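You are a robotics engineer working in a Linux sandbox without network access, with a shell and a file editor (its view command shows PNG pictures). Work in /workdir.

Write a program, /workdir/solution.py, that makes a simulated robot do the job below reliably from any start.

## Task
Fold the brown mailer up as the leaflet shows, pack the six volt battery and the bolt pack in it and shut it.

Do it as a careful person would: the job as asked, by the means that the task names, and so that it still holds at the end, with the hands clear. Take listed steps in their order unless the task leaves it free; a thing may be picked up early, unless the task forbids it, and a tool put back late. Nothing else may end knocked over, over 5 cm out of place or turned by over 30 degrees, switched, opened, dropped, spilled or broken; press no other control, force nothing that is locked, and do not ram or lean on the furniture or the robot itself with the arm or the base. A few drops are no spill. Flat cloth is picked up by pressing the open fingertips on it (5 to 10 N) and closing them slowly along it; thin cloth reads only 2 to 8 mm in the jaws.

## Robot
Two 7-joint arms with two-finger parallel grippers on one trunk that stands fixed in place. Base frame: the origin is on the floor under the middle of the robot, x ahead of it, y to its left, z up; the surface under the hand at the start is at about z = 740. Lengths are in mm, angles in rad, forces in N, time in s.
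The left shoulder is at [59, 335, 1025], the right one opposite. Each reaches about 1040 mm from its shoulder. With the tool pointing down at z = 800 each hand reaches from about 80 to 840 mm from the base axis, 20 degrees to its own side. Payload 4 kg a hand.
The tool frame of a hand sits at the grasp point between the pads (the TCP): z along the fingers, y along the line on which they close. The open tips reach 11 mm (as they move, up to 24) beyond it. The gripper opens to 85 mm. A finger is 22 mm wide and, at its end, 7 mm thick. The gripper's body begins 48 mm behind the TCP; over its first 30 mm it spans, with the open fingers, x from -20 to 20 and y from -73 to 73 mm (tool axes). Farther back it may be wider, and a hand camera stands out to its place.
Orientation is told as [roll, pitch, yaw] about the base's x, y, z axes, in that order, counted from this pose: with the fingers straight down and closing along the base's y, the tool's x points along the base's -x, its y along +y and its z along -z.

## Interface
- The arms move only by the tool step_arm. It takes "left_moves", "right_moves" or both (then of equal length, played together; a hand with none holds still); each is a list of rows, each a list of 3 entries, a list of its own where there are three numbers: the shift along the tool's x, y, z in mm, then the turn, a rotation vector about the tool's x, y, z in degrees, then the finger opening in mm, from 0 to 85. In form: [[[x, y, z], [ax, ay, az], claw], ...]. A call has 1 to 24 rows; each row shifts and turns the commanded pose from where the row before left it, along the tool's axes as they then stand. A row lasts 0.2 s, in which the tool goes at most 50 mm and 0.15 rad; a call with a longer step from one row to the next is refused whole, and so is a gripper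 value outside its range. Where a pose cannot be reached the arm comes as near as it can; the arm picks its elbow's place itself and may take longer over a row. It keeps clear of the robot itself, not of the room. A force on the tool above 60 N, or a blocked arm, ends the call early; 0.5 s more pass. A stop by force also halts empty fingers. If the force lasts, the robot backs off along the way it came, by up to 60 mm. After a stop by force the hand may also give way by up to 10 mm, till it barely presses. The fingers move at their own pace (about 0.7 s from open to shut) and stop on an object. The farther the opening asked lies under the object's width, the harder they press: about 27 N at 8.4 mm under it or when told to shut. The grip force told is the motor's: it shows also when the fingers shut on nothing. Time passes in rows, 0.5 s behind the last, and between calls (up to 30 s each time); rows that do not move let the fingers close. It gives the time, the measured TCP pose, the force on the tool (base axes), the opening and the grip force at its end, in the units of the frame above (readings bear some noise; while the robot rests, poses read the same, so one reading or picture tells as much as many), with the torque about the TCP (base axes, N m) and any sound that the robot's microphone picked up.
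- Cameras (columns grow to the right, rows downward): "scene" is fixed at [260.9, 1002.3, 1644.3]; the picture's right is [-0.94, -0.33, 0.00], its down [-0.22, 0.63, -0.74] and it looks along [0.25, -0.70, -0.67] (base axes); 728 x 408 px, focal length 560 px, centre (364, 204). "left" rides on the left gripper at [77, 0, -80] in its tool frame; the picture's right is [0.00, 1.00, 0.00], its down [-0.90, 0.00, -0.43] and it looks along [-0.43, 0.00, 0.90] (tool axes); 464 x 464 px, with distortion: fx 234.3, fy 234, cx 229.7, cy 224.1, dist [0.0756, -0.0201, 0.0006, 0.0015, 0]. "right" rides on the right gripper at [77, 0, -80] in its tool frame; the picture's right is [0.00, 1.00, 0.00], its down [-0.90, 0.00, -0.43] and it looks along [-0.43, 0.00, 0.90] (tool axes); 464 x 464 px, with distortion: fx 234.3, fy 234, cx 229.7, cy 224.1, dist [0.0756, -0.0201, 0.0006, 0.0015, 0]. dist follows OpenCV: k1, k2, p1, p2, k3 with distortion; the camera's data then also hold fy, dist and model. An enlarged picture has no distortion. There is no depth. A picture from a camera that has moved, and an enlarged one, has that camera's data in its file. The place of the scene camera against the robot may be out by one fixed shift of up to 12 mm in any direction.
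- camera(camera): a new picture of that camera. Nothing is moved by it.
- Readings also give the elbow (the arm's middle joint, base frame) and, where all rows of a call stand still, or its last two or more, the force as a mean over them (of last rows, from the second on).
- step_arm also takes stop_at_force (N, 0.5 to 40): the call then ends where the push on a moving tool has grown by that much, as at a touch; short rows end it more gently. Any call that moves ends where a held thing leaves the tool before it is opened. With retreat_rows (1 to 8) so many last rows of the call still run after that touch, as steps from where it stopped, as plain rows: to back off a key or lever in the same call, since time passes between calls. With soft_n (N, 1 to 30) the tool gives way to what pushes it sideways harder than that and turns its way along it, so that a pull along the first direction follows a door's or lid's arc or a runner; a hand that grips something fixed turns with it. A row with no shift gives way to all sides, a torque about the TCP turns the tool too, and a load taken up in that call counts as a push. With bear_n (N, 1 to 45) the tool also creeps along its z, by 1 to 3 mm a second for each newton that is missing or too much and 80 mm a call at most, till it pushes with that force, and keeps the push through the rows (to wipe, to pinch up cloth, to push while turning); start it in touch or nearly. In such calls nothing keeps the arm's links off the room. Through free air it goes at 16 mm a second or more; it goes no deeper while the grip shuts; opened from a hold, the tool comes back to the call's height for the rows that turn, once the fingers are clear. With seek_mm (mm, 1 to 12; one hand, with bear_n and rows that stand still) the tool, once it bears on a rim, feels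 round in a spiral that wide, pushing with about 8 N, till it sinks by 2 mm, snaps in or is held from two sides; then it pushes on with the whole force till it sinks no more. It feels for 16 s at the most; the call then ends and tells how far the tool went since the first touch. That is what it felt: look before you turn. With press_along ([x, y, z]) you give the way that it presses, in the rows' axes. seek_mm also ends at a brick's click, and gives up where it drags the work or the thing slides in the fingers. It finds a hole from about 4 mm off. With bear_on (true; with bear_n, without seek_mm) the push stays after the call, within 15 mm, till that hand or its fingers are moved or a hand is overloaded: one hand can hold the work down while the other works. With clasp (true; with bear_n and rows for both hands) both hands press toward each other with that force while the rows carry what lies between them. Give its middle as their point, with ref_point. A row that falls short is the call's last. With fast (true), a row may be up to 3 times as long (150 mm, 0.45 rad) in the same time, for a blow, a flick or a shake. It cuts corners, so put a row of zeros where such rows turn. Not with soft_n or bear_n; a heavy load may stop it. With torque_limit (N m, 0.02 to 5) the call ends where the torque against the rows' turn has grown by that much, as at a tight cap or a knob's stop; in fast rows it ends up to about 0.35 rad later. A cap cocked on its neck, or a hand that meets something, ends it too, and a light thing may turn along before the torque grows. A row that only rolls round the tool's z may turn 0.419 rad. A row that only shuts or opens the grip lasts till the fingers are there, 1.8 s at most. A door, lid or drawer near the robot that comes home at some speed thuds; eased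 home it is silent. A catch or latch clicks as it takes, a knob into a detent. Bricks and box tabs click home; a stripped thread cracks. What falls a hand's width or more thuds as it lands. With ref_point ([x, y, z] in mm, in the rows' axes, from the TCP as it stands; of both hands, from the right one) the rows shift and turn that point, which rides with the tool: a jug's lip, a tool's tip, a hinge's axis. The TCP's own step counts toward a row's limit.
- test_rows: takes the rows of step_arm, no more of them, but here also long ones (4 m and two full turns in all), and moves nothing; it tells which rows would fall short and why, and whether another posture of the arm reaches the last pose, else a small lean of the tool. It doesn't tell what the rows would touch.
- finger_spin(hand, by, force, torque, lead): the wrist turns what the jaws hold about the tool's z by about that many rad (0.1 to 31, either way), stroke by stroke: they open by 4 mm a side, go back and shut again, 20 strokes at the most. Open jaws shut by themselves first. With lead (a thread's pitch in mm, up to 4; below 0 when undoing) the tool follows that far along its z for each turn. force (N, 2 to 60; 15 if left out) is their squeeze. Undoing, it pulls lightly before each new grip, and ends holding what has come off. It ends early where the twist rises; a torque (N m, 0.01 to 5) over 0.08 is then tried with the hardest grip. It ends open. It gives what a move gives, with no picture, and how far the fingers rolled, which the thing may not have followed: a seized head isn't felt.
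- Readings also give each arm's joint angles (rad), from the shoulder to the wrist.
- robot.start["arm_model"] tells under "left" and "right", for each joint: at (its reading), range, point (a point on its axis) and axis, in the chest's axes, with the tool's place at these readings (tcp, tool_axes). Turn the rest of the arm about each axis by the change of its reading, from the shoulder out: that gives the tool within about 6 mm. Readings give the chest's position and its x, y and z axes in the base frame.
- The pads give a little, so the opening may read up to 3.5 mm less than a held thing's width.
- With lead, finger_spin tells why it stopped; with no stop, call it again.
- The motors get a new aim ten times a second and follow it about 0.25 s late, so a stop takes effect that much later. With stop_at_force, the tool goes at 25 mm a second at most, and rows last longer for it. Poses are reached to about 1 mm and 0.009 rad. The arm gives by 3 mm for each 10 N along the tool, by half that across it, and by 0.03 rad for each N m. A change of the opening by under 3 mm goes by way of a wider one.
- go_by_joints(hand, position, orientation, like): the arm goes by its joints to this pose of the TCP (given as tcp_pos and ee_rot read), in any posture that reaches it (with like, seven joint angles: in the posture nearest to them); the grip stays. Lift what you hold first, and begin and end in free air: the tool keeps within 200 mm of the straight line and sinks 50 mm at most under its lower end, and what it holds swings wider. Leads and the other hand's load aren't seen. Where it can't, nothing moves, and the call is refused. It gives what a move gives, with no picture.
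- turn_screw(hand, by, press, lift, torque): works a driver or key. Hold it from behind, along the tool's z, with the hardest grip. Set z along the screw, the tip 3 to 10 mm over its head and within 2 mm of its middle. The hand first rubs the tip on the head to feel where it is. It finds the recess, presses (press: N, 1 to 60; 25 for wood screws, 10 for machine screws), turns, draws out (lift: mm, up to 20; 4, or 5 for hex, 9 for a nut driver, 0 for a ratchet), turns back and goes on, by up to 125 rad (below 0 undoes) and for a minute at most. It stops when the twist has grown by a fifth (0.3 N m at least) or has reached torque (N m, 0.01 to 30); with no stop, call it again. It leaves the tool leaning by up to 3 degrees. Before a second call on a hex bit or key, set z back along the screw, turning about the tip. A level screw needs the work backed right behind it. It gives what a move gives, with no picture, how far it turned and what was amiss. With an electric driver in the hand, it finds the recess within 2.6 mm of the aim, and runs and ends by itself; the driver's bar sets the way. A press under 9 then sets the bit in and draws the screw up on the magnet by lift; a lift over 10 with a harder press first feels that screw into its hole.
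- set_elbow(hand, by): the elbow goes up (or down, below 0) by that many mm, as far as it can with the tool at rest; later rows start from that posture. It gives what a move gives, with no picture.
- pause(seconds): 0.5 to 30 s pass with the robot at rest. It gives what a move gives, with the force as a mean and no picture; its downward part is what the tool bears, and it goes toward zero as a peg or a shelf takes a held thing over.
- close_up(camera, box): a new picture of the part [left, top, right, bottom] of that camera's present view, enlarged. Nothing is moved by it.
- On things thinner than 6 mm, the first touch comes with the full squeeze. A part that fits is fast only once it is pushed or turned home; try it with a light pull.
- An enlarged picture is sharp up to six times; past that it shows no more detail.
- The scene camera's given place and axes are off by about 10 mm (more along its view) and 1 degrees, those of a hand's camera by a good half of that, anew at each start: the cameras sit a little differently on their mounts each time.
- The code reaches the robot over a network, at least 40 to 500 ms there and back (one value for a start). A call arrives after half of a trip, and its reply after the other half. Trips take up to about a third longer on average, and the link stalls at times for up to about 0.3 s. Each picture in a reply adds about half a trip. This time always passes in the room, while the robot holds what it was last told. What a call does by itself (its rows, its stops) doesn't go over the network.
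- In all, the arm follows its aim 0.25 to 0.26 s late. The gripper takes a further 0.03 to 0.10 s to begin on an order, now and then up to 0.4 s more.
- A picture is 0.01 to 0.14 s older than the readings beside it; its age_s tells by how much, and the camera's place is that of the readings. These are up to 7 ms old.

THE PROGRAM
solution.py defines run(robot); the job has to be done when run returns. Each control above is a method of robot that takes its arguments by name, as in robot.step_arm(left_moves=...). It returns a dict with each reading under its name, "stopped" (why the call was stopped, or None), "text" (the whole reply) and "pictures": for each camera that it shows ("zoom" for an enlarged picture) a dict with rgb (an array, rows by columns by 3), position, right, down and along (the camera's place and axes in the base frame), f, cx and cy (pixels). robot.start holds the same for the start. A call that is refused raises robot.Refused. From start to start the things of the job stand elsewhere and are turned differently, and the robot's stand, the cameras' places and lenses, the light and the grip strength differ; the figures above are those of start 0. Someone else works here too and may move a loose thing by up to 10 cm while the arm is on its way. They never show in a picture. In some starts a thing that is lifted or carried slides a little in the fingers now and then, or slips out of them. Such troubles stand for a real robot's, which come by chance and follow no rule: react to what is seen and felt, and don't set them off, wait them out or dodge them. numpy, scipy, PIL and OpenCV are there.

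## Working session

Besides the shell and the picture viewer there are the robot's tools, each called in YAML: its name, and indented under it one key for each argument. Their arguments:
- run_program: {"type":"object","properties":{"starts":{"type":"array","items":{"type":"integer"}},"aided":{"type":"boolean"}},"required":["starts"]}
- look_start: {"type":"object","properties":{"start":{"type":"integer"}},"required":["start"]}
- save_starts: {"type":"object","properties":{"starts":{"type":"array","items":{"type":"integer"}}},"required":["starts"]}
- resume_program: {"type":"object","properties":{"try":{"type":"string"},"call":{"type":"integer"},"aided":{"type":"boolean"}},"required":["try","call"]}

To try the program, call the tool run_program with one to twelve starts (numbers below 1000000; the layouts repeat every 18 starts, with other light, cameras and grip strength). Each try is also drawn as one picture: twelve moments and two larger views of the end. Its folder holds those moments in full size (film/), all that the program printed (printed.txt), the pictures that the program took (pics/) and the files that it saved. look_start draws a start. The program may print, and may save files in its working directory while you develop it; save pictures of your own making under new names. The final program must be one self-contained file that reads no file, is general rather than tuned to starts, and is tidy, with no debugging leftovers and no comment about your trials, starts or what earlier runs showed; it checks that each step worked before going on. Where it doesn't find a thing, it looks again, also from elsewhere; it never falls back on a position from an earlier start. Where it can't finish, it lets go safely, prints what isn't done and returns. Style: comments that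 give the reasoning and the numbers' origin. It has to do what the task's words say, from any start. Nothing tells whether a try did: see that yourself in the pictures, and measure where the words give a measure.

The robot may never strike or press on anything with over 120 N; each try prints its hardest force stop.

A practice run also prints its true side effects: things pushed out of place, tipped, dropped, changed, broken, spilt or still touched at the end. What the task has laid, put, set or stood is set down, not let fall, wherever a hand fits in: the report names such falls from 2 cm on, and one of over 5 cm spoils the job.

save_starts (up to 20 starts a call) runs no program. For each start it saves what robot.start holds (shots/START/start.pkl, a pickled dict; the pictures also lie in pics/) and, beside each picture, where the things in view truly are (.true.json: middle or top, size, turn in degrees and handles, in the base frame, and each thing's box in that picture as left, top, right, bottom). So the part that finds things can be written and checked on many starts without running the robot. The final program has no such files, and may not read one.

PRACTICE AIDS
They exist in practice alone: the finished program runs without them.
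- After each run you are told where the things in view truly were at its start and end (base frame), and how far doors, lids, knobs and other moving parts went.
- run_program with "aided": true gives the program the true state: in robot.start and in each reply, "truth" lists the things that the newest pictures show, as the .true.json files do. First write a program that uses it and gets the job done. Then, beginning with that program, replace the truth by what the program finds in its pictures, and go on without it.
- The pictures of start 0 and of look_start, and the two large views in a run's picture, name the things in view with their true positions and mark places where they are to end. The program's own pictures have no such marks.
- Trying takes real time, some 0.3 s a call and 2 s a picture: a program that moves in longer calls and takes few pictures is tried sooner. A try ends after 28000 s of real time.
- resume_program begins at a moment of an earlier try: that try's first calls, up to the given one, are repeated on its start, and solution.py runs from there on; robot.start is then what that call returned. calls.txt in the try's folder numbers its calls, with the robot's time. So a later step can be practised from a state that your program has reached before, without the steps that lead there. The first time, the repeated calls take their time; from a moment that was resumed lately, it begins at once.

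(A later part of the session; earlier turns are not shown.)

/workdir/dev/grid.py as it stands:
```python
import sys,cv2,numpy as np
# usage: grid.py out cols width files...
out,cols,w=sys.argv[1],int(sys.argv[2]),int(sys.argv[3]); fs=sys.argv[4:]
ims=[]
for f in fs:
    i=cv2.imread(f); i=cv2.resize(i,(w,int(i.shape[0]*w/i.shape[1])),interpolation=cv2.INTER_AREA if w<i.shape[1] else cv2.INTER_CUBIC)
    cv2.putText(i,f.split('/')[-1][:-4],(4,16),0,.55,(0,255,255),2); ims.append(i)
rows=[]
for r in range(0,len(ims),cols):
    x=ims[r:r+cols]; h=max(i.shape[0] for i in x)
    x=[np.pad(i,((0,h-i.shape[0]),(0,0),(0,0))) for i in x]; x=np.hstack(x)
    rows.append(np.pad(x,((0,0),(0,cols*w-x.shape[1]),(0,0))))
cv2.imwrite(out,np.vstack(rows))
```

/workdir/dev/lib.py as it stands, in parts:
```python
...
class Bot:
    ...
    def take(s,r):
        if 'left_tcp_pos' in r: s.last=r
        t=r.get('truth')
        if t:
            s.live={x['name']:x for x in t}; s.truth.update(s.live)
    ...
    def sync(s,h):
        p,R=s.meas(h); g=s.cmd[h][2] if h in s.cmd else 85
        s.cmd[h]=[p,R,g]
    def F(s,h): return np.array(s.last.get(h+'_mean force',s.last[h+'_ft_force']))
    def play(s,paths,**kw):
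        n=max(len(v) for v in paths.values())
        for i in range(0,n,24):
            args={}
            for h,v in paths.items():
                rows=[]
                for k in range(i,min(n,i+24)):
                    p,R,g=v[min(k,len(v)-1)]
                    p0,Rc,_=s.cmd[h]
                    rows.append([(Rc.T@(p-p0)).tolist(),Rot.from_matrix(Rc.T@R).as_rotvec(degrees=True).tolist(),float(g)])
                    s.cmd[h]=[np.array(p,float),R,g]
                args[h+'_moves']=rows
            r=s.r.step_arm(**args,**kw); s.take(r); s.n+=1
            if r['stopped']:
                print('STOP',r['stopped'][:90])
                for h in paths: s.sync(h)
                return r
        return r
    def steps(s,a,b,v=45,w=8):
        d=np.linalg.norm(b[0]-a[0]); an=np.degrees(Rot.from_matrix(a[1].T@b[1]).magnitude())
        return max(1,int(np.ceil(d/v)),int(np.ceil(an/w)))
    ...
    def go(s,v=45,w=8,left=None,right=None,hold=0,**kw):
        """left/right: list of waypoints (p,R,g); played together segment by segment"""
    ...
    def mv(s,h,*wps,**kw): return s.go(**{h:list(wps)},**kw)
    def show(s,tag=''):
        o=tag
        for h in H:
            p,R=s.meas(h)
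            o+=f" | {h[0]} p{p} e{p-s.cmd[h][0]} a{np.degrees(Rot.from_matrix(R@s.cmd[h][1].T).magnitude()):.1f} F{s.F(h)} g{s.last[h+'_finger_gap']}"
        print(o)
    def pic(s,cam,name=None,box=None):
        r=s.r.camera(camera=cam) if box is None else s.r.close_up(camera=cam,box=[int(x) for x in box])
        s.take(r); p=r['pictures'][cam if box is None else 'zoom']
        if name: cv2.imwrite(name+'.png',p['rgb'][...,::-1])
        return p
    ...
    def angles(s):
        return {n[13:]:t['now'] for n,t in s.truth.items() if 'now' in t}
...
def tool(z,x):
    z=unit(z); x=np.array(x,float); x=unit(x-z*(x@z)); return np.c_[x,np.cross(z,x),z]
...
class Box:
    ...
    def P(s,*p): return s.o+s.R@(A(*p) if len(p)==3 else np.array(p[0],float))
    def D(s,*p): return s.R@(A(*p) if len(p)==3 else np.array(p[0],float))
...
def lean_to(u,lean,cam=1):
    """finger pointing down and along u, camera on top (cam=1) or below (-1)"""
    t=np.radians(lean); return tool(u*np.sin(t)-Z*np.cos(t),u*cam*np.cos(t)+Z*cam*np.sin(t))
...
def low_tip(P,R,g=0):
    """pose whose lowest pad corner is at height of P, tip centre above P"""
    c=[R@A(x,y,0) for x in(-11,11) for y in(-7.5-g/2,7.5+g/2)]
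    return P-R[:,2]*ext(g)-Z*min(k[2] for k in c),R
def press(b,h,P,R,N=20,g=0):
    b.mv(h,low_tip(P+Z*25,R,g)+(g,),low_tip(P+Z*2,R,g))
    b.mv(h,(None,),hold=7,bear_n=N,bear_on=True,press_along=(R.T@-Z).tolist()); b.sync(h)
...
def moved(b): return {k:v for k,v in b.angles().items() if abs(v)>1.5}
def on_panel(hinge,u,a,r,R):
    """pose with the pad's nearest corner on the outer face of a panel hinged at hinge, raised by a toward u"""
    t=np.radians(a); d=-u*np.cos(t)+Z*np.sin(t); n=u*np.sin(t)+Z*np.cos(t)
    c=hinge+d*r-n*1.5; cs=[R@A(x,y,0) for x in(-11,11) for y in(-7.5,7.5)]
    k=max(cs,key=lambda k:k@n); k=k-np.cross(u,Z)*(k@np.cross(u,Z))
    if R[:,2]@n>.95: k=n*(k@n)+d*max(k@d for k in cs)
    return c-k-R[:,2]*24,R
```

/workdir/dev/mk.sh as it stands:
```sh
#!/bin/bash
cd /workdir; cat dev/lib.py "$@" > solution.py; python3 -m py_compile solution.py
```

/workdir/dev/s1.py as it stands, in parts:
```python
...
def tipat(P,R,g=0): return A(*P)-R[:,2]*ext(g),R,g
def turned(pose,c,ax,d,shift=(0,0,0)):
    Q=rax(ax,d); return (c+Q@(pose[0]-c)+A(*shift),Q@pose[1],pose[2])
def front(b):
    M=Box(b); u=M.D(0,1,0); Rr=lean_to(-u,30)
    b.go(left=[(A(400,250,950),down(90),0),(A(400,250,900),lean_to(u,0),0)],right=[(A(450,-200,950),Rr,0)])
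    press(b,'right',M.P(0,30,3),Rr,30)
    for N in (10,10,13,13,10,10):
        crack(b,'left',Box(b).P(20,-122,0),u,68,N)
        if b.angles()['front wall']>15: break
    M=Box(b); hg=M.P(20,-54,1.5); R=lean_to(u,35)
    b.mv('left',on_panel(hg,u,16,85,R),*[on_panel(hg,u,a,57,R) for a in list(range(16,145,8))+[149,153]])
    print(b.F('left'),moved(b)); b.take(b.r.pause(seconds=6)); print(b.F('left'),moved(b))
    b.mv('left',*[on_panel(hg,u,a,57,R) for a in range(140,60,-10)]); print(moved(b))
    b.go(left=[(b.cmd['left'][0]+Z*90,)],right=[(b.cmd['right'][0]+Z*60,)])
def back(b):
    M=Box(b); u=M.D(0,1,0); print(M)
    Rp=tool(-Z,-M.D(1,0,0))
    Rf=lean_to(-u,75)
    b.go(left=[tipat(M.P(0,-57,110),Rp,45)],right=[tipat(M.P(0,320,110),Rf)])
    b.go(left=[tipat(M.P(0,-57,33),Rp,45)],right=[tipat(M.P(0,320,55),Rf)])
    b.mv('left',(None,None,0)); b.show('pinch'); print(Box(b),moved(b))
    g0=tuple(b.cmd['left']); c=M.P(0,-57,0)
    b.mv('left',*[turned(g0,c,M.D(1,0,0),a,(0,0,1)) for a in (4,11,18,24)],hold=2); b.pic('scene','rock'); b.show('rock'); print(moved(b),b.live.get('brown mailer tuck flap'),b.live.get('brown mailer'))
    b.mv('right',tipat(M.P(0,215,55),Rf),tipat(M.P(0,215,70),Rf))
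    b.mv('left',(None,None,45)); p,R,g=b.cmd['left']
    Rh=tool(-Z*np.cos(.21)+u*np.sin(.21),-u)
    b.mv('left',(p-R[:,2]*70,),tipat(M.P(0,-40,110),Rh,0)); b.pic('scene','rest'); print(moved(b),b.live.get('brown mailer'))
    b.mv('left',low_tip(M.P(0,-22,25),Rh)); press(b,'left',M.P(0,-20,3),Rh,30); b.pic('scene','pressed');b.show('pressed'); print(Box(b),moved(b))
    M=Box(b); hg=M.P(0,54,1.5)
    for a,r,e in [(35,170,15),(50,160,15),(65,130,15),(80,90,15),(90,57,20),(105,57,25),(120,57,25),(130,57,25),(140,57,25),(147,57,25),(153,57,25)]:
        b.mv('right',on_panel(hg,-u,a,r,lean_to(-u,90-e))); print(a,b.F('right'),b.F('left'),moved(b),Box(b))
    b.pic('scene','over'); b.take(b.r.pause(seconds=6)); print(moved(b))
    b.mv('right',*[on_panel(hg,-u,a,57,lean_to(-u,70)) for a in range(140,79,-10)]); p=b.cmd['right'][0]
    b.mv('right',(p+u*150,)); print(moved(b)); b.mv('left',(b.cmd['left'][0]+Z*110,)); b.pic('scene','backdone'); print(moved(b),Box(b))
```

View /workdir/tmp/a.png

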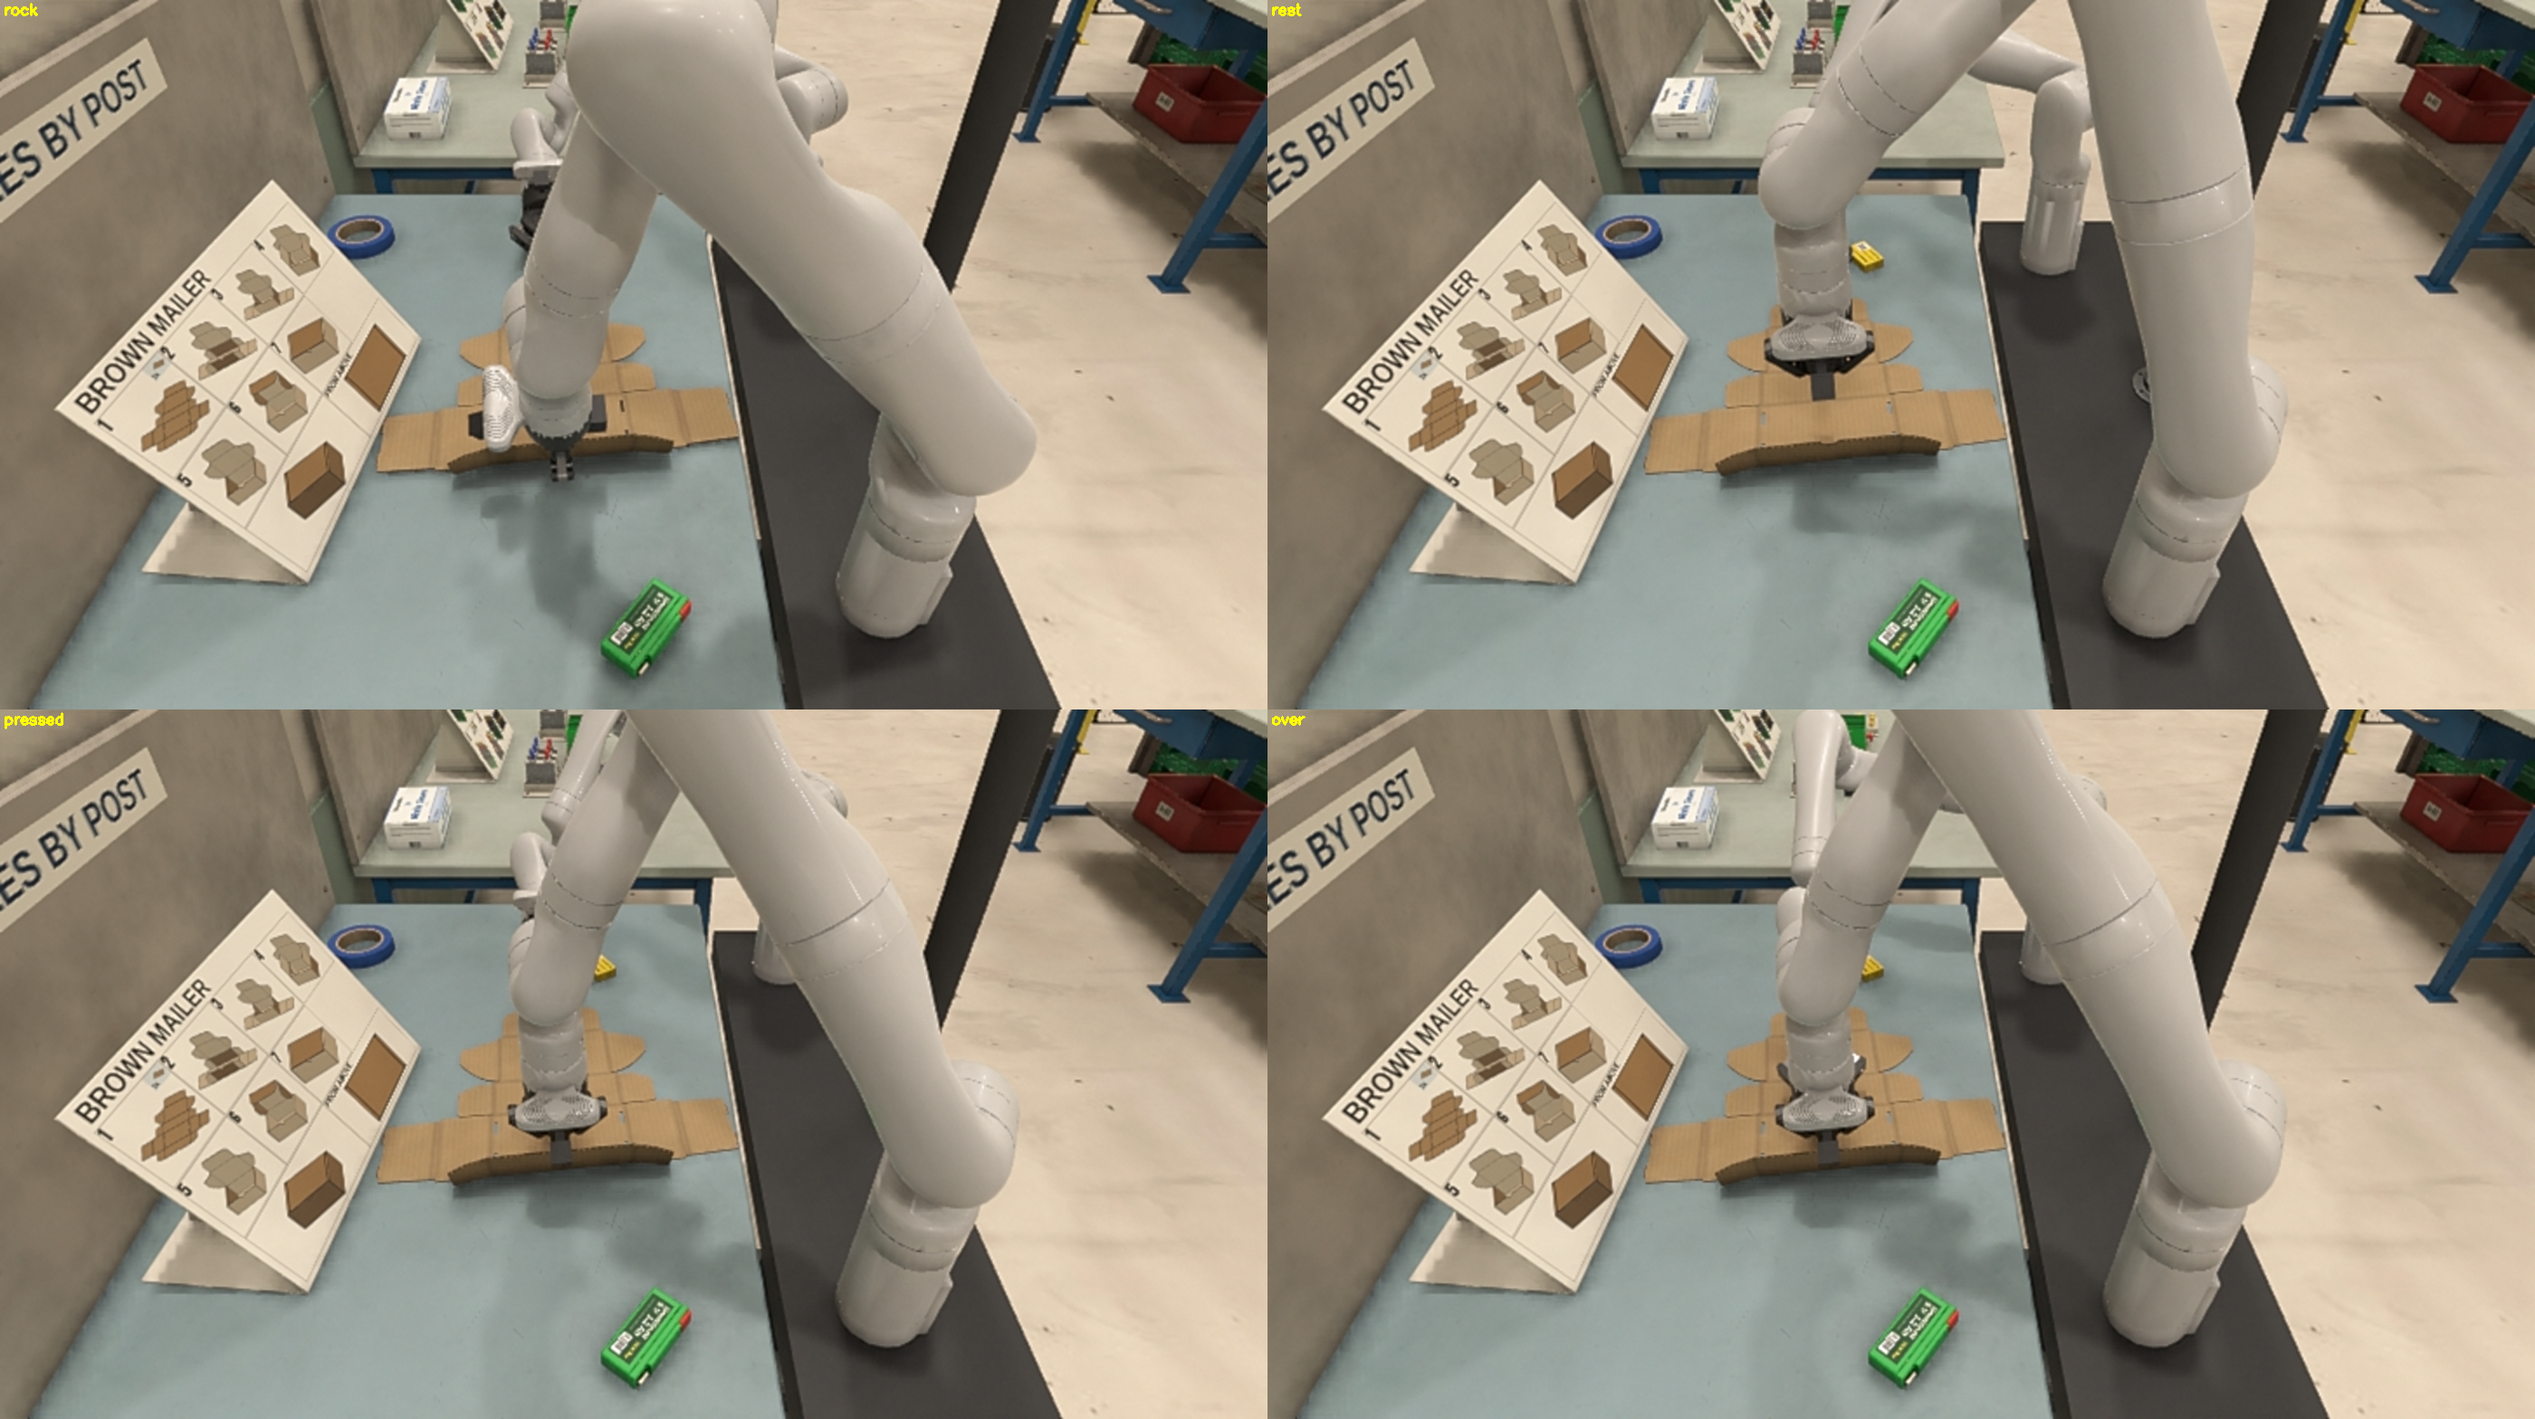

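```bash
cd /workdir; cat > dev/r.py <<'EOF'
def run(robot):
    b=Bot(robot); b.pic('scene'); M=Box(b); u=M.D(0,1,0); Rr=lean_to(-u,45)
    b.mv('right',low_tip(M.P(0,40,70),Rr)); press(b,'right',M.P(0,40,3),Rr,25)
    hg=M.P(20,-54,1.5); R=lean_to(u,35)
    def rd(tag,F0):
        b.take(b.r.pause(seconds=1.5)); a=b.angles()['front wall']; t=np.radians(a)
        print(tag,'ang',a,'Nmm %.0f'%(-(b.F('left')-F0)@(u*np.sin(t)+Z*np.cos(t))*57))
    b.mv('left',on_panel(hg,u,70,90,R),on_panel(hg,u,70,57,R)); b.take(b.r.pause(seconds=3)); F0=b.F('left'); print(F0)
    for a in (88,92,97,105,115,130,115,105,97,90,75):
        b.mv('left',on_panel(hg,u,a,57,R)); rd(a,F0)
    R=lean_to(-u,0,-1); b.mv('left',on_panel(hg,u,70,100,lean_to(u,10)),tipat(M.P(20,-30,100),R),tipat(M.P(20,-30,57),R))
    b.take(b.r.pause(seconds=3)); F0=b.F('left'); print(F0)
    for a in (85,78,70,60,100,50,40,30,40,50,60,100):
        b.mv('left',on_panel(hg,-u,180-a,57,R)); rd(a,F0)
EOF
dev/mk.sh dev/s1.py dev/r.py
```

```text
(no output)
```

resume_program:
  try: "014_start14"
  call: 15
  aided: true

```text
start 14: the program ran to its end; ended at 124 s after 54 calls; force stops 0; side effects: post box is still touched; picture: runs/015_start14/film.png
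truly, at the start (base frame, mm): brown mailer middle [422.0, 74.0, 741.0], turned -173.0 degrees; six volt battery middle [314.0, 368.0, 752.0], turned 53.0 degrees; brown mailer inside top [422.0, 70.0, 743.0], turned -173.0 degrees; bolt pack middle [382.0, -329.0, 749.0], turned -57.0 degrees; brown mailer left lid wing middle [549.0, -86.0, 741.0], turned to 0.0 degrees (shut 90.0, open 0.0); brown mailer left front ear middle [525.0, 174.0, 741.0], turned to -0.0 degrees (shut 90.0, open 0.0); brown mailer lid middle [443.0, -99.0, 741.0], turned to -0.0 degrees (shut 90.0, open 0.0); brown mailer tuck flap middle [452.0, -181.0, 741.0], turned to -0.0 degrees (shut 90.0, open 0.0); brown mailer front wall middle [411.0, 161.0, 741.0], turned to 0.0 degrees (shut 90.0, open 0.0); brown mailer left back ear middle [545.0, 2.0, 741.0], turned to 0.0 degrees (shut 90.0, open 0.0); brown mailer back wall middle [432.0, -13.0, 741.0], turned to -0.0 degrees (shut 90.0, open 0.0); brown mailer left outer wall middle [548.0, 89.0, 741.0], turned to -0.0 degrees (shut 90.0, open 0.0); brown mailer left wall top middle [585.0, 94.0, 741.0], turned to 0.0 degrees (shut 90.0, open 0.0); brown mailer right lid wing middle [336.0, -112.0, 741.0], turned to 0.0 degrees (shut 90.0, open 0.0); brown mailer left inner wall middle [622.0, 98.0, 741.0], turned to 0.0 degrees (shut 90.0, open 0.0); brown mailer right front ear middle [298.0, 147.0, 741.0], turned to -0.0 degrees (shut 90.0, open 0.0)
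truly, at the end (base frame, mm): brown mailer middle [423.0, 75.0, 741.0], turned -173.0 degrees; six volt battery middle [314.0, 368.0, 752.0], turned 53.0 degrees; brown mailer inside top [423.0, 71.0, 743.0], turned -173.0 degrees; bolt pack middle [382.0, -329.0, 749.0], turned -57.0 degrees; brown mailer back wall middle [433.0, -12.0, 742.0], turned to 0.1 degrees (shut 90.0, open 0.0); brown mailer front wall middle [414.0, 147.0, 770.0], turned to 56.4 degrees (shut 90.0, open 0.0); brown mailer right back ear middle [320.0, -25.0, 742.0], turned to 0.0 degrees (shut 90.0, open 0.0); brown mailer lid middle [444.0, -98.0, 742.0], turned to -0.0 degrees (shut 90.0, open 0.0); brown mailer right front ear middle [301.0, 135.0, 767.0], turned to -7.1 degrees (shut 90.0, open 0.0); brown mailer left back ear middle [546.0, 3.0, 742.0], turned to 0.0 degrees (shut 90.0, open 0.0); brown mailer right outer wall middle [296.0, 60.0, 742.0], turned to 0.0 degrees (shut 90.0, open 0.0); brown mailer left outer wall middle [549.0, 91.0, 742.0], turned to 0.0 degrees (shut 90.0, open 0.0); brown mailer left front ear middle [526.0, 163.0, 767.0], turned to -7.1 degrees (shut 90.0, open 0.0); brown mailer right lid wing middle [337.0, -111.0, 742.0], turned to -0.0 degrees (shut 90.0, open 0.0); brown mailer left lid wing middle [550.0, -85.0, 742.0], turned to -0.0 degrees (shut 90.0, open 0.0); brown mailer right wall top middle [259.0, 55.0, 742.0], turned to -0.0 degrees (shut 90.0, open 0.0)
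truly, parts that move: brown mailer left lid wing turns from 90 (shut) to 0 (open) degrees: 0 at the start, 0 to 0 on the way, -0 at the end; brown mailer left front ear turns from 90 (shut) to 0 (open) degrees: -0 at the start, -23.7 to -0 on the way, -7.1 at the end; brown mailer lid turns from 90 (shut) to 0 (open) degrees: -0 at the start, -0 to -0 on the way, -0 at the end; brown mailer tuck flap turns from 90 (shut) to 0 (open) degrees: -0 at the start, -0 to -0 on the way, -0 at the end; brown mailer front wall turns from 90 (shut) to 0 (open) degrees: 0 at the start, 0 to 145.2 on the way, 56.4 at the end; brown mailer left back ear turns from 90 (shut) to 0 (open) degrees: 0 at the start, 0 to 0 on the way, 0 at the end; brown mailer back wall turns from 90 (shut) to 0 (open) degrees: -0 at the start, -0 to 0.2 on the way, 0.1 at the end; brown mailer left outer wall turns from 90 (shut) to 0 (open) degrees: -0 at the start, -0 to -0 on the way, 0 at the end
[-0.   0.   0.1]
88 ang 84.9 Nmm 2
92 ang 88.4 Nmm 8
97 ang 94.1 Nmm 43
105 ang 102.7 Nmm 49
115 ang 113.5 Nmm 47
130 ang 128.1 Nmm 95
115 ang 112.3 Nmm 49
105 ang 102.8 Nmm 52
97 ang 94.8 Nmm 37
90 ang 88.5 Nmm 17
75 ang 85.0 Nmm -6
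[ 0.1  0.1 -0.1]
85 ang 84.9 Nmm -10
78 ang 78.2 Nmm -0
70 ang 70.5 Nmm -9
60 ang 60.7 Nmm -40
100 ang 67.8 Nmm -1
50 ang 50.7 Nmm -43
40 ang 42.1 Nmm -80
30 ang 32.8 Nmm -60
40 ang 42.3 Nmm -42
50 ang 51.7 Nmm -41
60 ang 56.4 Nmm -19
100 ang 56.4 Nmm -3
```

```bash
cd /workdir; python3 - <<'EOF'
s=open('dev/lib.py').read()
s=s.replace("""                for h in paths: s.sync(h)
                return r
        return r""","""                for h in paths: s.sync(h)
                return r
        for h in paths:
            if np.linalg.norm(s.F(h))<2.5: s.sync(h)
        return r""")
open('dev/lib.py','w').write(s)
s=open('dev/s1.py').read()
s=s.replace("b.go(left=[(b.cmd['left'][0]+Z*90,)],right=[(b.cmd['right'][0]+Z*60,)])","b.go(left=[(b.cmd['left'][0]+Z*90,)],right=[(b.cmd['right'][0]+Z*70,)])")
s=s.replace("[turned(g0,c,M.D(1,0,0),a,(0,0,1)) for a in (4,11,18,24)]","[turned(g0,c,M.D(1,0,0),a,(0,0,a/8)) for a in (7,14,21,28,35,42,49,54)]")
s=s.replace("b.mv('left',(None,None,45)); p,R,g=b.cmd['left']","b.mv('left',*[turned(g0,c,M.D(1,0,0),a,(0,0,a/8-1)) for a in (49,42,35,28,21)]); print(moved(b)); b.mv('left',(None,None,45)); p,R,g=b.cmd['left']")
s=s.replace("b.live.get('brown mailer tuck flap'),b.live.get('brown mailer'))","b.live.get('brown mailer tuck flap',{}).get('centre'),b.live.get('brown mailer'))")
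open('dev/s1.py','w').write(s)
EOF
cat > dev/r.py <<'EOF'
def run(robot):
    b=Bot(robot); b.pic('scene'); back(b)
EOF
dev/mk.sh dev/s1.py dev/r.py
```

```text
(no output)
```

resume_program:
  try: "014_start14"
  call: 15
  aided: true

```text
start 14: the program ran to its end; ended at 82 s after 32 calls; force stops 1, the hardest at 60 N; side effects: none; picture: runs/016_start14/film.png
truly, at the start (base frame, mm): brown mailer middle [422.0, 74.0, 741.0], turned -173.0 degrees; six volt battery middle [314.0, 368.0, 752.0], turned 53.0 degrees; brown mailer inside top [422.0, 70.0, 743.0], turned -173.0 degrees; bolt pack middle [382.0, -329.0, 749.0], turned -57.0 degrees; brown mailer left lid wing middle [549.0, -86.0, 741.0], turned to 0.0 degrees (shut 90.0, open 0.0); brown mailer left front ear middle [525.0, 174.0, 741.0], turned to -0.0 degrees (shut 90.0, open 0.0); brown mailer lid middle [443.0, -99.0, 741.0], turned to -0.0 degrees (shut 90.0, open 0.0); brown mailer tuck flap middle [452.0, -181.0, 741.0], turned to -0.0 degrees (shut 90.0, open 0.0); brown mailer front wall middle [411.0, 161.0, 741.0], turned to 0.0 degrees (shut 90.0, open 0.0); brown mailer left back ear middle [545.0, 2.0, 741.0], turned to 0.0 degrees (shut 90.0, open 0.0); brown mailer back wall middle [432.0, -13.0, 741.0], turned to -0.0 degrees (shut 90.0, open 0.0); brown mailer left outer wall middle [548.0, 89.0, 741.0], turned to -0.0 degrees (shut 90.0, open 0.0); brown mailer left wall top middle [585.0, 94.0, 741.0], turned to 0.0 degrees (shut 90.0, open 0.0); brown mailer right lid wing middle [336.0, -112.0, 741.0], turned to 0.0 degrees (shut 90.0, open 0.0); brown mailer left inner wall middle [622.0, 98.0, 741.0], turned to 0.0 degrees (shut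 90.0, open 0.0); brown mailer right front ear middle [298.0, 147.0, 741.0], turned to -0.0 degrees (shut 90.0, open 0.0)
truly, at the end (base frame, mm): brown mailer middle [419.0, 116.0, 742.0], turned -174.0 degrees; six volt battery middle [314.0, 368.0, 752.0], turned 53.0 degrees; brown mailer inside top [420.0, 112.0, 743.0], turned -174.0 degrees; bolt pack middle [382.0, -329.0, 749.0], turned -57.0 degrees; brown mailer lid middle [438.0, -58.0, 742.0], turned to 0.0 degrees (shut 90.0, open 0.0); brown mailer tuck flap middle [446.0, -134.0, 759.0], turned to 35.5 degrees (shut 90.0, open 0.0); brown mailer right lid wing middle [331.0, -69.0, 742.0], turned to 0.1 degrees (shut 90.0, open 0.0); brown mailer back wall middle [429.0, 28.0, 741.0], turned to -0.0 degrees (shut 90.0, open 0.0); brown mailer left lid wing middle [544.0, -46.0, 742.0], turned to 0.8 degrees (shut 90.0, open 0.0); brown mailer front wall middle [412.0, 180.0, 774.0], turned to 72.8 degrees (shut 90.0, open 0.0); brown mailer right back ear middle [315.0, 18.0, 742.0], turned to 0.1 degrees (shut 90.0, open 0.0); brown mailer left back ear middle [542.0, 42.0, 742.0], turned to 1.2 degrees (shut 90.0, open 0.0); brown mailer left front ear middle [525.0, 194.0, 772.0], turned to -7.3 degrees (shut 90.0, open 0.0); brown mailer right front ear middle [299.0, 170.0, 772.0], turned to -7.3 degrees (shut 90.0, open 0.0); brown mailer left outer wall middle [546.0, 130.0, 742.0], turned to 0.1 degrees (shut 90.0, open 0.0); brown mailer right outer wall middle [292.0, 102.0, 742.0], turned to 0.0 degrees (shut 90.0, open 0.0)
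truly, parts that move: brown mailer left lid wing turns from 90 (shut) to 0 (open) degrees: 0 at the start, 0 to 0.8 on the way, 0.8 at the end; brown mailer left front ear turns from 90 (shut) to 0 (open) degrees: -0 at the start, -10 to -0 on the way, -7.3 at the end; brown mailer lid turns from 90 (shut) to 0 (open) degrees: -0 at the start, -0 to 7.1 on the way, 0 at the end; brown mailer tuck flap turns from 90 (shut) to 0 (open) degrees: -0 at the start, -0 to 89.4 on the way, 35.5 at the end; brown mailer front wall turns from 90 (shut) to 0 (open) degrees: 0 at the start, 0 to 89.7 on the way, 72.8 at the end; brown mailer left back ear turns from 90 (shut) to 0 (open) degrees: 0 at the start, 0 to 1.3 on the way, 1.2 at the end; brown mailer back wall turns from 90 (shut) to 0 (open) degrees: -0 at the start, -0.3 to 1.4 on the way, -0 at the end; brown mailer left outer wall turns from 90 (shut) to 0 (open) degrees: -0 at the start, -0 to 0.8 on the way, 0.1 at the end
, 3.0], 'yaw': -174.0, 'tilt': 0, 'foot_top_z': [740.0, 743.0]}
pressed | l p[421.3  98.2 768. ] e[0. 0. 0.] a0.0 F[-4.9  3.  24.7] g0.0 | r p[ 451.3 -165.8  817.8] e[ 0.2 -3.6  1.6] a0.4 F[-0.1  0.1  0. ] g0.0
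M(416.3,112.6,-173.6) {'front wall': 72.9, 'lid': 2.4, 'right front ear': -7.3, 'left front ear': -7.2, 'tuck flap': 46.7}
35 [ 0.3 -0.6  1.1] [-6.1  4.  31.2] {'front wall': 72.9, 'lid': 2.4, 'right front ear': -7.3, 'left front ear': -7.3, 'tuck flap': 46.7} M(416.3,112.4,-173.6)
50 [-1.2 -0.5  0.6] [-6.6  3.1 31.2] {'front wall': 72.9, 'lid': 2.4, 'right front ear': -7.3, 'left front ear': -7.3, 'tuck flap': 46.7} M(416.3,112.4,-173.6)
65 [-0.4 -0.2  0.7] [-6.7  3.3 30.6] {'front wall': 72.9, 'lid': 2.4, 'right front ear': -7.3, 'left front ear': -7.3, 'tuck flap': 46.7} M(416.3,112.4,-173.6)
80 [-0.2 -0.5  0.9] [-5.5  3.1 30.4] {'front wall': 72.9, 'lid': 2.4, 'right front ear': -7.3, 'left front ear': -7.3, 'tuck flap': 46.7} M(416.4,112.4,-173.7)
90 [0.6 0.2 0.3] [-6.2  4.2 30.8] {'front wall': 72.9, 'lid': 2.4, 'right front ear': -7.3, 'left front ear': -7.3, 'tuck flap': 46.7} M(416.4,112.4,-173.7)
105 [0.3 0.8 0.9] [-5.5  3.2 30.2] {'front wall': 72.9, 'lid': 2.4, 'right front ear': -7.3, 'left front ear': -7.3, 'tuck flap': 46.7} M(416.4,112.4,-173.7)
120 [ 0.1 -0.9 -0.8] [-5.9  3.9 30.4] {'front wall': 72.9, 'lid': 2.4, 'right front ear': -7.3, 'left front ear': -7.3, 'tuck flap': 46.7} M(416.4,112.4,-173.7)
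130 [-0.1 -0.1  0.4] [-5.6  3.5 30.8] {'front wall': 72.9, 'lid': 2.4, 'right front ear': -7.3, 'left front ear': -7.3, 'tuck flap': 46.7} M(416.4,112.4,-173.7)
140 [  2.7 -23.8  -5.7] [-4.2 14.7 30.1] {'front wall': 72.8, 'lid': 2.1, 'right front ear': -7.3, 'left front ear': -7.3, 'tuck flap': 46.7} M(418.0,116.4,-173.7)
147 [  2.3 -31.8   3.2] [-4.3 17.4 27.9] {'front wall': 72.8, 'lid': 2.1, 'right front ear': -7.3, 'left front ear': -7.3, 'tuck flap': 46.7} M(418.4,117.6,-173.7)
153 [  1.5 -39.   13.1] [-4.7 20.4 30.2] {'front wall': 72.8, 'lid': 2.1, 'right front ear': -7.3, 'left front ear': -7.3, 'tuck flap': 46.7} M(418.4,117.9,-173.7)
{'front wall': 72.8, 'lid': 2.1, 'right front ear': -7.3, 'left front ear': -7.3, 'tuck flap': 46.7}
STOP stopped in row 4 (left hand): the force on the tool passed its limit at 60 N (the readings
{'front wall': 72.8, 'right front ear': -7.3, 'left front ear': -7.3, 'tuck flap': 35.5}
{'front wall': 72.8, 'right front ear': -7.3, 'left front ear': -7.3, 'tuck flap': 35.5} M(419.0,115.9,-173.8)
```

```bash
cd /workdir; head -8 runs/016_start14/printed.txt | cut -c1-400; python3 dev/grid.py tmp/a.png 2 600 runs/016_start14/{rock,rest}.png
```

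```text
M(422.4,74.3,-173.1)
pinch | l p[415.5 131.7 792.4] e[0. 0. 0.] a0.0 F[-0.   0.1  0.1] g2.6 | r p[ 463.5 -264.4  802.8] e[-0.3 -0.1  0.5] a0.1 F[ 0.1 -0.   0.1] g0.0
M(421.6,78.0,-173.0) {'front wall': 89.7, 'right front ear': -10.0, 'left front ear': -10.0}
rock | l p[410.2 172.4 781. ] e[0. 0. 0.] a0.0 F[-0.2  0.  -0.1] g2.6 | r p[ 463.5 -264.3  802.7] e[-0.3  0.   0.4] a0.1 F[0.3 0.2 0. ] g0.0
{'front wall': 45.0, 'right front ear': -10.0, 'left front ear': -10.0} [449.0, -175.0, 797.0] {'name': 'brown mailer', 'centre': [420.0, 78.0, 759.0], 'size': [186.0, 108.0, 3.0], 'yaw': -173.0, 'tilt': 9, 'foot_top_z': [748.0, 769.0]}
{'front wall': 68.8, 'lid': 6.3, 'right front ear': -7.2, 'left front ear': -7.1, 'tuck flap': 89.1}
{'front wall': 72.9, 'lid': 2.4, 'right front ear': -7.3, 'left front ear': -7.2, 'tuck flap': 46.7} {'name': 'brown mailer', 'centre': [416.0, 113.0, 742.0], 'size': [186.0, 108.0, 3.0], 'yaw': -174.0, 'tilt': 0, 'foot_top_z': [740.0, 743.0]}
pressed | l p[421.3  98.2 768. ] e[0. 0. 0.] a0.0 F[-4.9  3.  24.7] g0.0 | r p[ 451.3 -165.8  817.8] e[ 0.2 -3.6  1.6] a0.4 F[-0.1  0.1  0. ] g0.0
```

View /workdir/tmp/a.png

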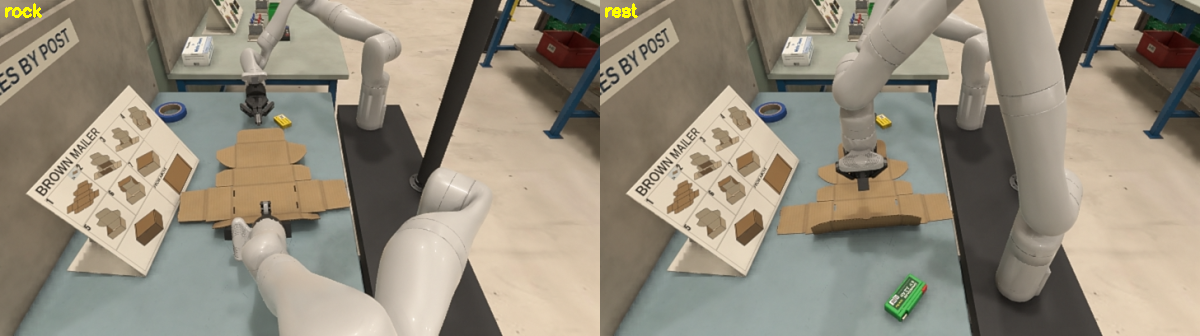

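```bash
cd /workdir; cat >> dev/s1.py <<'EOF'
def back(b):
    M=Box(b); u=M.D(0,1,0); print(M)
    Rp=tool(-Z,-M.D(1,0,0))
    Rf=lean_to(-u,85)
    b.go(left=[tipat(M.P(0,-57,110),Rp,45)],right=[tipat(M.P(0,320,110),Rf)])
    b.go(left=[tipat(M.P(0,-55,33),Rp,45)],right=[tipat(M.P(0,320,70),Rf)])
    b.mv('left',(None,None,0))
    g0=tuple(b.cmd['left']); c=M.P(0,-55,0); ax=M.D(1,0,0)
    b.mv('left',*[turned(g0,c,ax,a,(0,0,a*1.2)) for a in (7,14,21,28,35,42,49,58)],hold=2); print(moved(b),b.live.get('brown mailer tuck flap',{}).get('centre'))
    b.mv('right',tipat(M.P(0,200,70),Rf))
    b.mv('left',turned(g0,c,ax,50,(0,0,20)),turned(g0,c,ax,35,(0,0,1))); print(moved(b)); b.mv('left',(None,None,45)); p,R,g=b.cmd['left']
    Rh=tool(-Z*np.cos(.21)+u*np.sin(.21),-u)
    b.mv('left',(p-R[:,2]*60,),tipat(M.P(0,-70,120),Rh,0),tipat(M.P(0,-35,90),Rh,0)); b.pic('scene','rest'); print(moved(b),b.live.get('brown mailer'))
    b.mv('left',low_tip(M.P(0,-22,25),Rh)); press(b,'left',M.P(0,-20,3),Rh,30); b.pic('scene','pressed');b.show('pressed'); print(Box(b),moved(b))
    M=Box(b); hg=M.P(0,54,1.5)
    for a,r,e in [(35,165,5),(50,150,5),(65,120,10),(80,90,15),(90,57,20),(105,57,25),(120,57,25),(130,57,25),(140,57,25),(147,57,25),(153,57,25)]:
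        b.mv('right',on_panel(hg,-u,a,r,lean_to(-u,90-e))); print(a,b.F('right'),b.F('left'),moved(b),Box(b))
    b.pic('scene','over'); b.take(b.r.pause(seconds=25)); print(moved(b))
    b.mv('right',*[on_panel(hg,-u,a,57,lean_to(-u,70)) for a in range(140,79,-10)]); p=b.cmd['right'][0]
    b.mv('right',(p+u*150,)); print(moved(b)); b.mv('left',(b.cmd['left'][0]+Z*110,)); b.pic('scene','backdone'); print(moved(b),Box(b))
def moved(b):
    S={'front wall':'F','back wall':'B','lid':'lid','tuck flap':'tuck'}
    return ' '.join(f"{S.get(k,''.join(w[0] for w in k.split()))}={v:.0f}" for k,v in sorted(b.angles().items()) if abs(v)>1.5)
EOF
dev/mk.sh dev/s1.py dev/r.py
```

```text
(no output)
```

resume_program:
  try: "014_start14"
  call: 15
  aided: true

```text
start 14: the program ran to its end; ended at 102 s after 31 calls; force stops 1, the hardest at 60 N; side effects: none; picture: runs/017_start14/film.png
truly, at the start (base frame, mm): brown mailer middle [422.0, 74.0, 741.0], turned -173.0 degrees; six volt battery middle [314.0, 368.0, 752.0], turned 53.0 degrees; brown mailer inside top [422.0, 70.0, 743.0], turned -173.0 degrees; bolt pack middle [382.0, -329.0, 749.0], turned -57.0 degrees; brown mailer left lid wing middle [549.0, -86.0, 741.0], turned to 0.0 degrees (shut 90.0, open 0.0); brown mailer left front ear middle [525.0, 174.0, 741.0], turned to -0.0 degrees (shut 90.0, open 0.0); brown mailer lid middle [443.0, -99.0, 741.0], turned to -0.0 degrees (shut 90.0, open 0.0); brown mailer tuck flap middle [452.0, -181.0, 741.0], turned to -0.0 degrees (shut 90.0, open 0.0); brown mailer front wall middle [411.0, 161.0, 741.0], turned to 0.0 degrees (shut 90.0, open 0.0); brown mailer left back ear middle [545.0, 2.0, 741.0], turned to 0.0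 degrees (shut 90.0, open 0.0); brown mailer back wall middle [432.0, -13.0, 741.0], turned to -0.0 degrees (shut 90.0, open 0.0); brown mailer left outer wall middle [548.0, 89.0, 741.0], turned to -0.0 degrees (shut 90.0, open 0.0); brown mailer left wall top middle [585.0, 94.0, 741.0], turned to 0.0 degrees (shut 90.0, open 0.0); brown mailer right lid wing middle [336.0, -112.0, 741.0], turned to 0.0 degrees (shut 90.0, open 0.0); brown mailer left inner wall middle [622.0, 98.0, 741.0], turned to 0.0 degrees (shut 90.0, open 0.0); brown mailer right front ear middle [298.0, 147.0, 741.0], turned to -0.0 degrees (shut 90.0, open 0.0)
truly, at the end (base frame, mm): brown mailer middle [416.0, 137.0, 741.0], turned -174.0 degrees; six volt battery middle [314.0, 368.0, 752.0], turned 53.0 degrees; brown mailer inside top [416.0, 133.0, 743.0], turned -174.0 degrees; bolt pack middle [382.0, -329.0, 749.0], turned -57.0 degrees; brown mailer lid middle [430.0, 4.0, 831.0], turned to -11.2 degrees (shut 90.0, open 0.0); brown mailer back wall middle [424.0, 63.0, 769.0], turned to 52.9 degrees (shut 90.0, open 0.0); brown mailer tuck flap middle [437.0, -58.0, 886.0], turned to -0.0 degrees (shut 90.0, open 0.0); brown mailer left lid wing middle [537.0, 16.0, 830.0], turned to 0.1 degrees (shut 90.0, open 0.0); brown mailer front wall middle [408.0, 201.0, 774.0], turned to 71.9 degrees (shut 90.0, open 0.0); brown mailer right lid wing middle [324.0, -8.0, 830.0], turned to 0.0 degrees (shut 90.0, open 0.0); brown mailer left back ear middle [537.0, 76.0, 767.0], turned to 0.0 degrees (shut 90.0, open 0.0); brown mailer right back ear middle [311.0, 51.0, 767.0], turned to 0.0 degrees (shut 90.0, open 0.0); brown mailer left front ear middle [521.0, 216.0, 772.0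], turned to -7.4 degrees (shut 90.0, open 0.0); brown mailer left outer wall middle [542.0, 151.0, 742.0], turned to 0.0 degrees (shut 90.0, open 0.0); brown mailer right front ear middle [295.0, 191.0, 771.0], turned to -8.0 degrees (shut 90.0, open 0.0); brown mailer right outer wall middle [289.0, 123.0, 742.0], turned to 0.0 degrees (shut 90.0, open 0.0)
truly, parts that move: brown mailer left lid wing turns from 90 (shut) to 0 (open) degrees: 0 at the start, 0 to 0.1 on the way, 0.1 at the end; brown mailer left front ear turns from 90 (shut) to 0 (open) degrees: -0 at the start, -10 to -0 on the way, -7.4 at the end; brown mailer lid turns from 90 (shut) to 0 (open) degrees: -0 at the start, -15 to 10.2 on the way, -11.2 at the end; brown mailer tuck flap turns from 90 (shut) to 0 (open) degrees: -0 at the start, -0 to 0.1 on the way, -0 at the end; brown mailer front wall turns from 90 (shut) to 0 (open) degrees: 0 at the start, 0 to 90 on the way, 71.9 at the end; brown mailer left back ear turns from 90 (shut) to 0 (open) degrees: 0 at the start, 0 to 0.1 on the way, 0 at the end; brown mailer back wall turns from 90 (shut) to 0 (open) degrees: -0 at the start, -0.3 to 116.4 on the way, 52.9 at the end; brown mailer left outer wall turns from 90 (shut) to 0 (open) degrees: -0 at the start, -0 to 1.6 on the way, 0 at the end
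M(422.4,74.3,-173.1)
F=45 lfe=-10 rfe=-10 [448.0, -173.0, 877.0]
F=72 lfe=-7 low=2 rfe=-8
F=72 lfe=-7 rfe=-8 {'name': 'brown mailer', 'centre': [421.0, 78.0, 758.0], 'size': [186.0, 108.0, 3.0], 'yaw': -173.0, 'tilt': 17, 'foot_top_z': [740.0, 775.0]}
pressed | l p[421.6  97.7 768. ] e[0. 0. 0.] a0.0 F[-5.4  1.5 25. ] g0.3 | r p[ 449.5 -153.1  812.6] e[ 0.3 -0.2 -0.1] a0.1 F[ 0.2 -0.2  0.1] g0.0
M(422.0,75.0,-173.2) B=22 F=72 lfe=-7 lid=10 rfe=-8
35 [-0.3 -1.3 -0.5] [-5.4  2.8 29.8] B=28 F=72 lfe=-7 lid=10 rfe=-8 M(422.4,75.0,-173.1)
50 [-0.1 -1.7 -0.1] [-5.5  0.9 30.2] B=46 F=72 lfe=-7 lid=10 rfe=-8 M(422.4,75.0,-173.1)
65 [-1.5 -3.   0. ] [-6.3 -0.1 29. ] B=61 F=72 lfe=-7 lid=8 rfe=-8 M(422.4,75.0,-173.1)
80 [ 0.3 -1.8  0.8] [-6.7  1.8 29.1] B=79 F=72 lfe=-7 lid=4 rfe=-8 M(422.4,75.0,-173.1)
90 [ 0.1 -1.8  0.8] [-6.7  1.9 31.2] B=88 F=72 lfe=-7 rfe=-8 M(422.4,75.0,-173.1)
105 [ 0.3 -2.5  1. ] [-5.6  2.  29.9] B=105 F=72 lfe=-7 rfe=-8 M(422.4,75.0,-173.1)
120 [ 1.3 -8.   4.3] [-6.2  3.3 29.7] B=114 F=72 lfe=-7 lid=-11 rfe=-8 M(422.4,75.0,-173.1)
130 [ -0.2 -15.5   9.7] [-5.4  3.2 29.4] B=116 F=72 lfe=-7 lid=-15 rfe=-8 M(422.4,75.0,-173.1)
STOP stopped in row 1 (left hand): the force on the tool passed its limit at 60 N (the readings
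140 [0.  0.1 1.2] [-0.2  1.3  1. ] B=83 F=72 lfe=-7 lid=-11 rfe=-8 M(419.4,116.0,-173.1)
147 [ 0.3 -2.   0. ] [1.2 1.3 0.3] B=83 F=72 lfe=-7 lid=-11 rfe=-8 M(416.0,137.0,-173.7)
153 [ 0.8 -5.2  1.3] [0.7 2.4 1. ] B=86 F=72 lfe=-7 lid=-12 rfe=-8 M(415.6,137.0,-173.8)
B=87 F=72 lfe=-7 lid=-12 rfe=-8
B=53 F=72 lfe=-7 lid=-11 rfe=-8
B=53 F=72 lfe=-7 lid=-11 rfe=-8 M(415.8,137.0,-173.7)
```

```bash
cd /workdir; cat >> dev/s1.py <<'EOF'
def back(b):
    M=Box(b); u=M.D(0,1,0); print(M)
    Rp=tool(-Z,-M.D(1,0,0))
    Rf=lean_to(-u,85)
    b.go(left=[tipat(M.P(0,-57,110),Rp,45)],right=[tipat(M.P(-45,320,110),Rf)])
    b.go(left=[tipat(M.P(0,-55,33),Rp,45)],right=[tipat(M.P(-45,320,70),Rf)])
    b.mv('left',(None,None,0))
    g0=tuple(b.cmd['left']); c=M.P(0,-55,0); ax=M.D(1,0,0)
    b.mv('left',*[turned(g0,c,ax,a,(0,0,a*1.2)) for a in (7,14,21,28,35,42,49,58)],hold=2); print(moved(b),b.live.get('brown mailer tuck flap',{}).get('centre'))
    b.mv('right',tipat(M.P(-45,200,70),Rf))
    b.mv('left',turned(g0,c,ax,50,(0,0,20)),turned(g0,c,ax,35,(0,0,1))); print(moved(b)); b.mv('left',(None,None,45)); p,R,g=b.cmd['left']
    b.mv('left',(p-R[:,2]*60,),tipat(M.P(-60,-90,130),Rp,72),tipat(M.P(-202,0,130),Rp,72),tipat(M.P(-202,0,40),Rp,72)); b.pic('scene','rest'); print(moved(b),b.live.get('brown mailer'))
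    press(b,'left',M.P(-202,0,3),Rp,35,72); b.pic('scene','pressed');b.show('pressed'); print(Box(b),moved(b))
    M=Box(b); hg=M.P(-60,54,1.5)
    for a,r,e in [(35,165,5),(50,150,5),(65,120,10),(80,90,15),(90,57,20),(105,57,25),(120,57,25),(130,57,25),(140,57,25),(147,57,25),(153,57,25),(158,57,25)]:
        b.mv('right',on_panel(hg,-u,a,r,lean_to(-u,90-e))); print(a,b.F('right'),b.F('left'),moved(b),Box(b))
    b.pic('scene','over'); b.take(b.r.pause(seconds=25)); print(moved(b),Box(b),b.F('right'))
    b.mv('right',*[on_panel(hg,-u,a,57,lean_to(-u,70)) for a in range(140,69,-10)]); p=b.cmd['right'][0]
    b.mv('right',(p+u*100,)); print(moved(b)); b.mv('left',(b.cmd['left'][0]+Z*110,)); b.pic('scene','backdone'); print(moved(b),Box(b))
EOF
dev/mk.sh dev/s1.py dev/r.py
```

```text
(no output)
```

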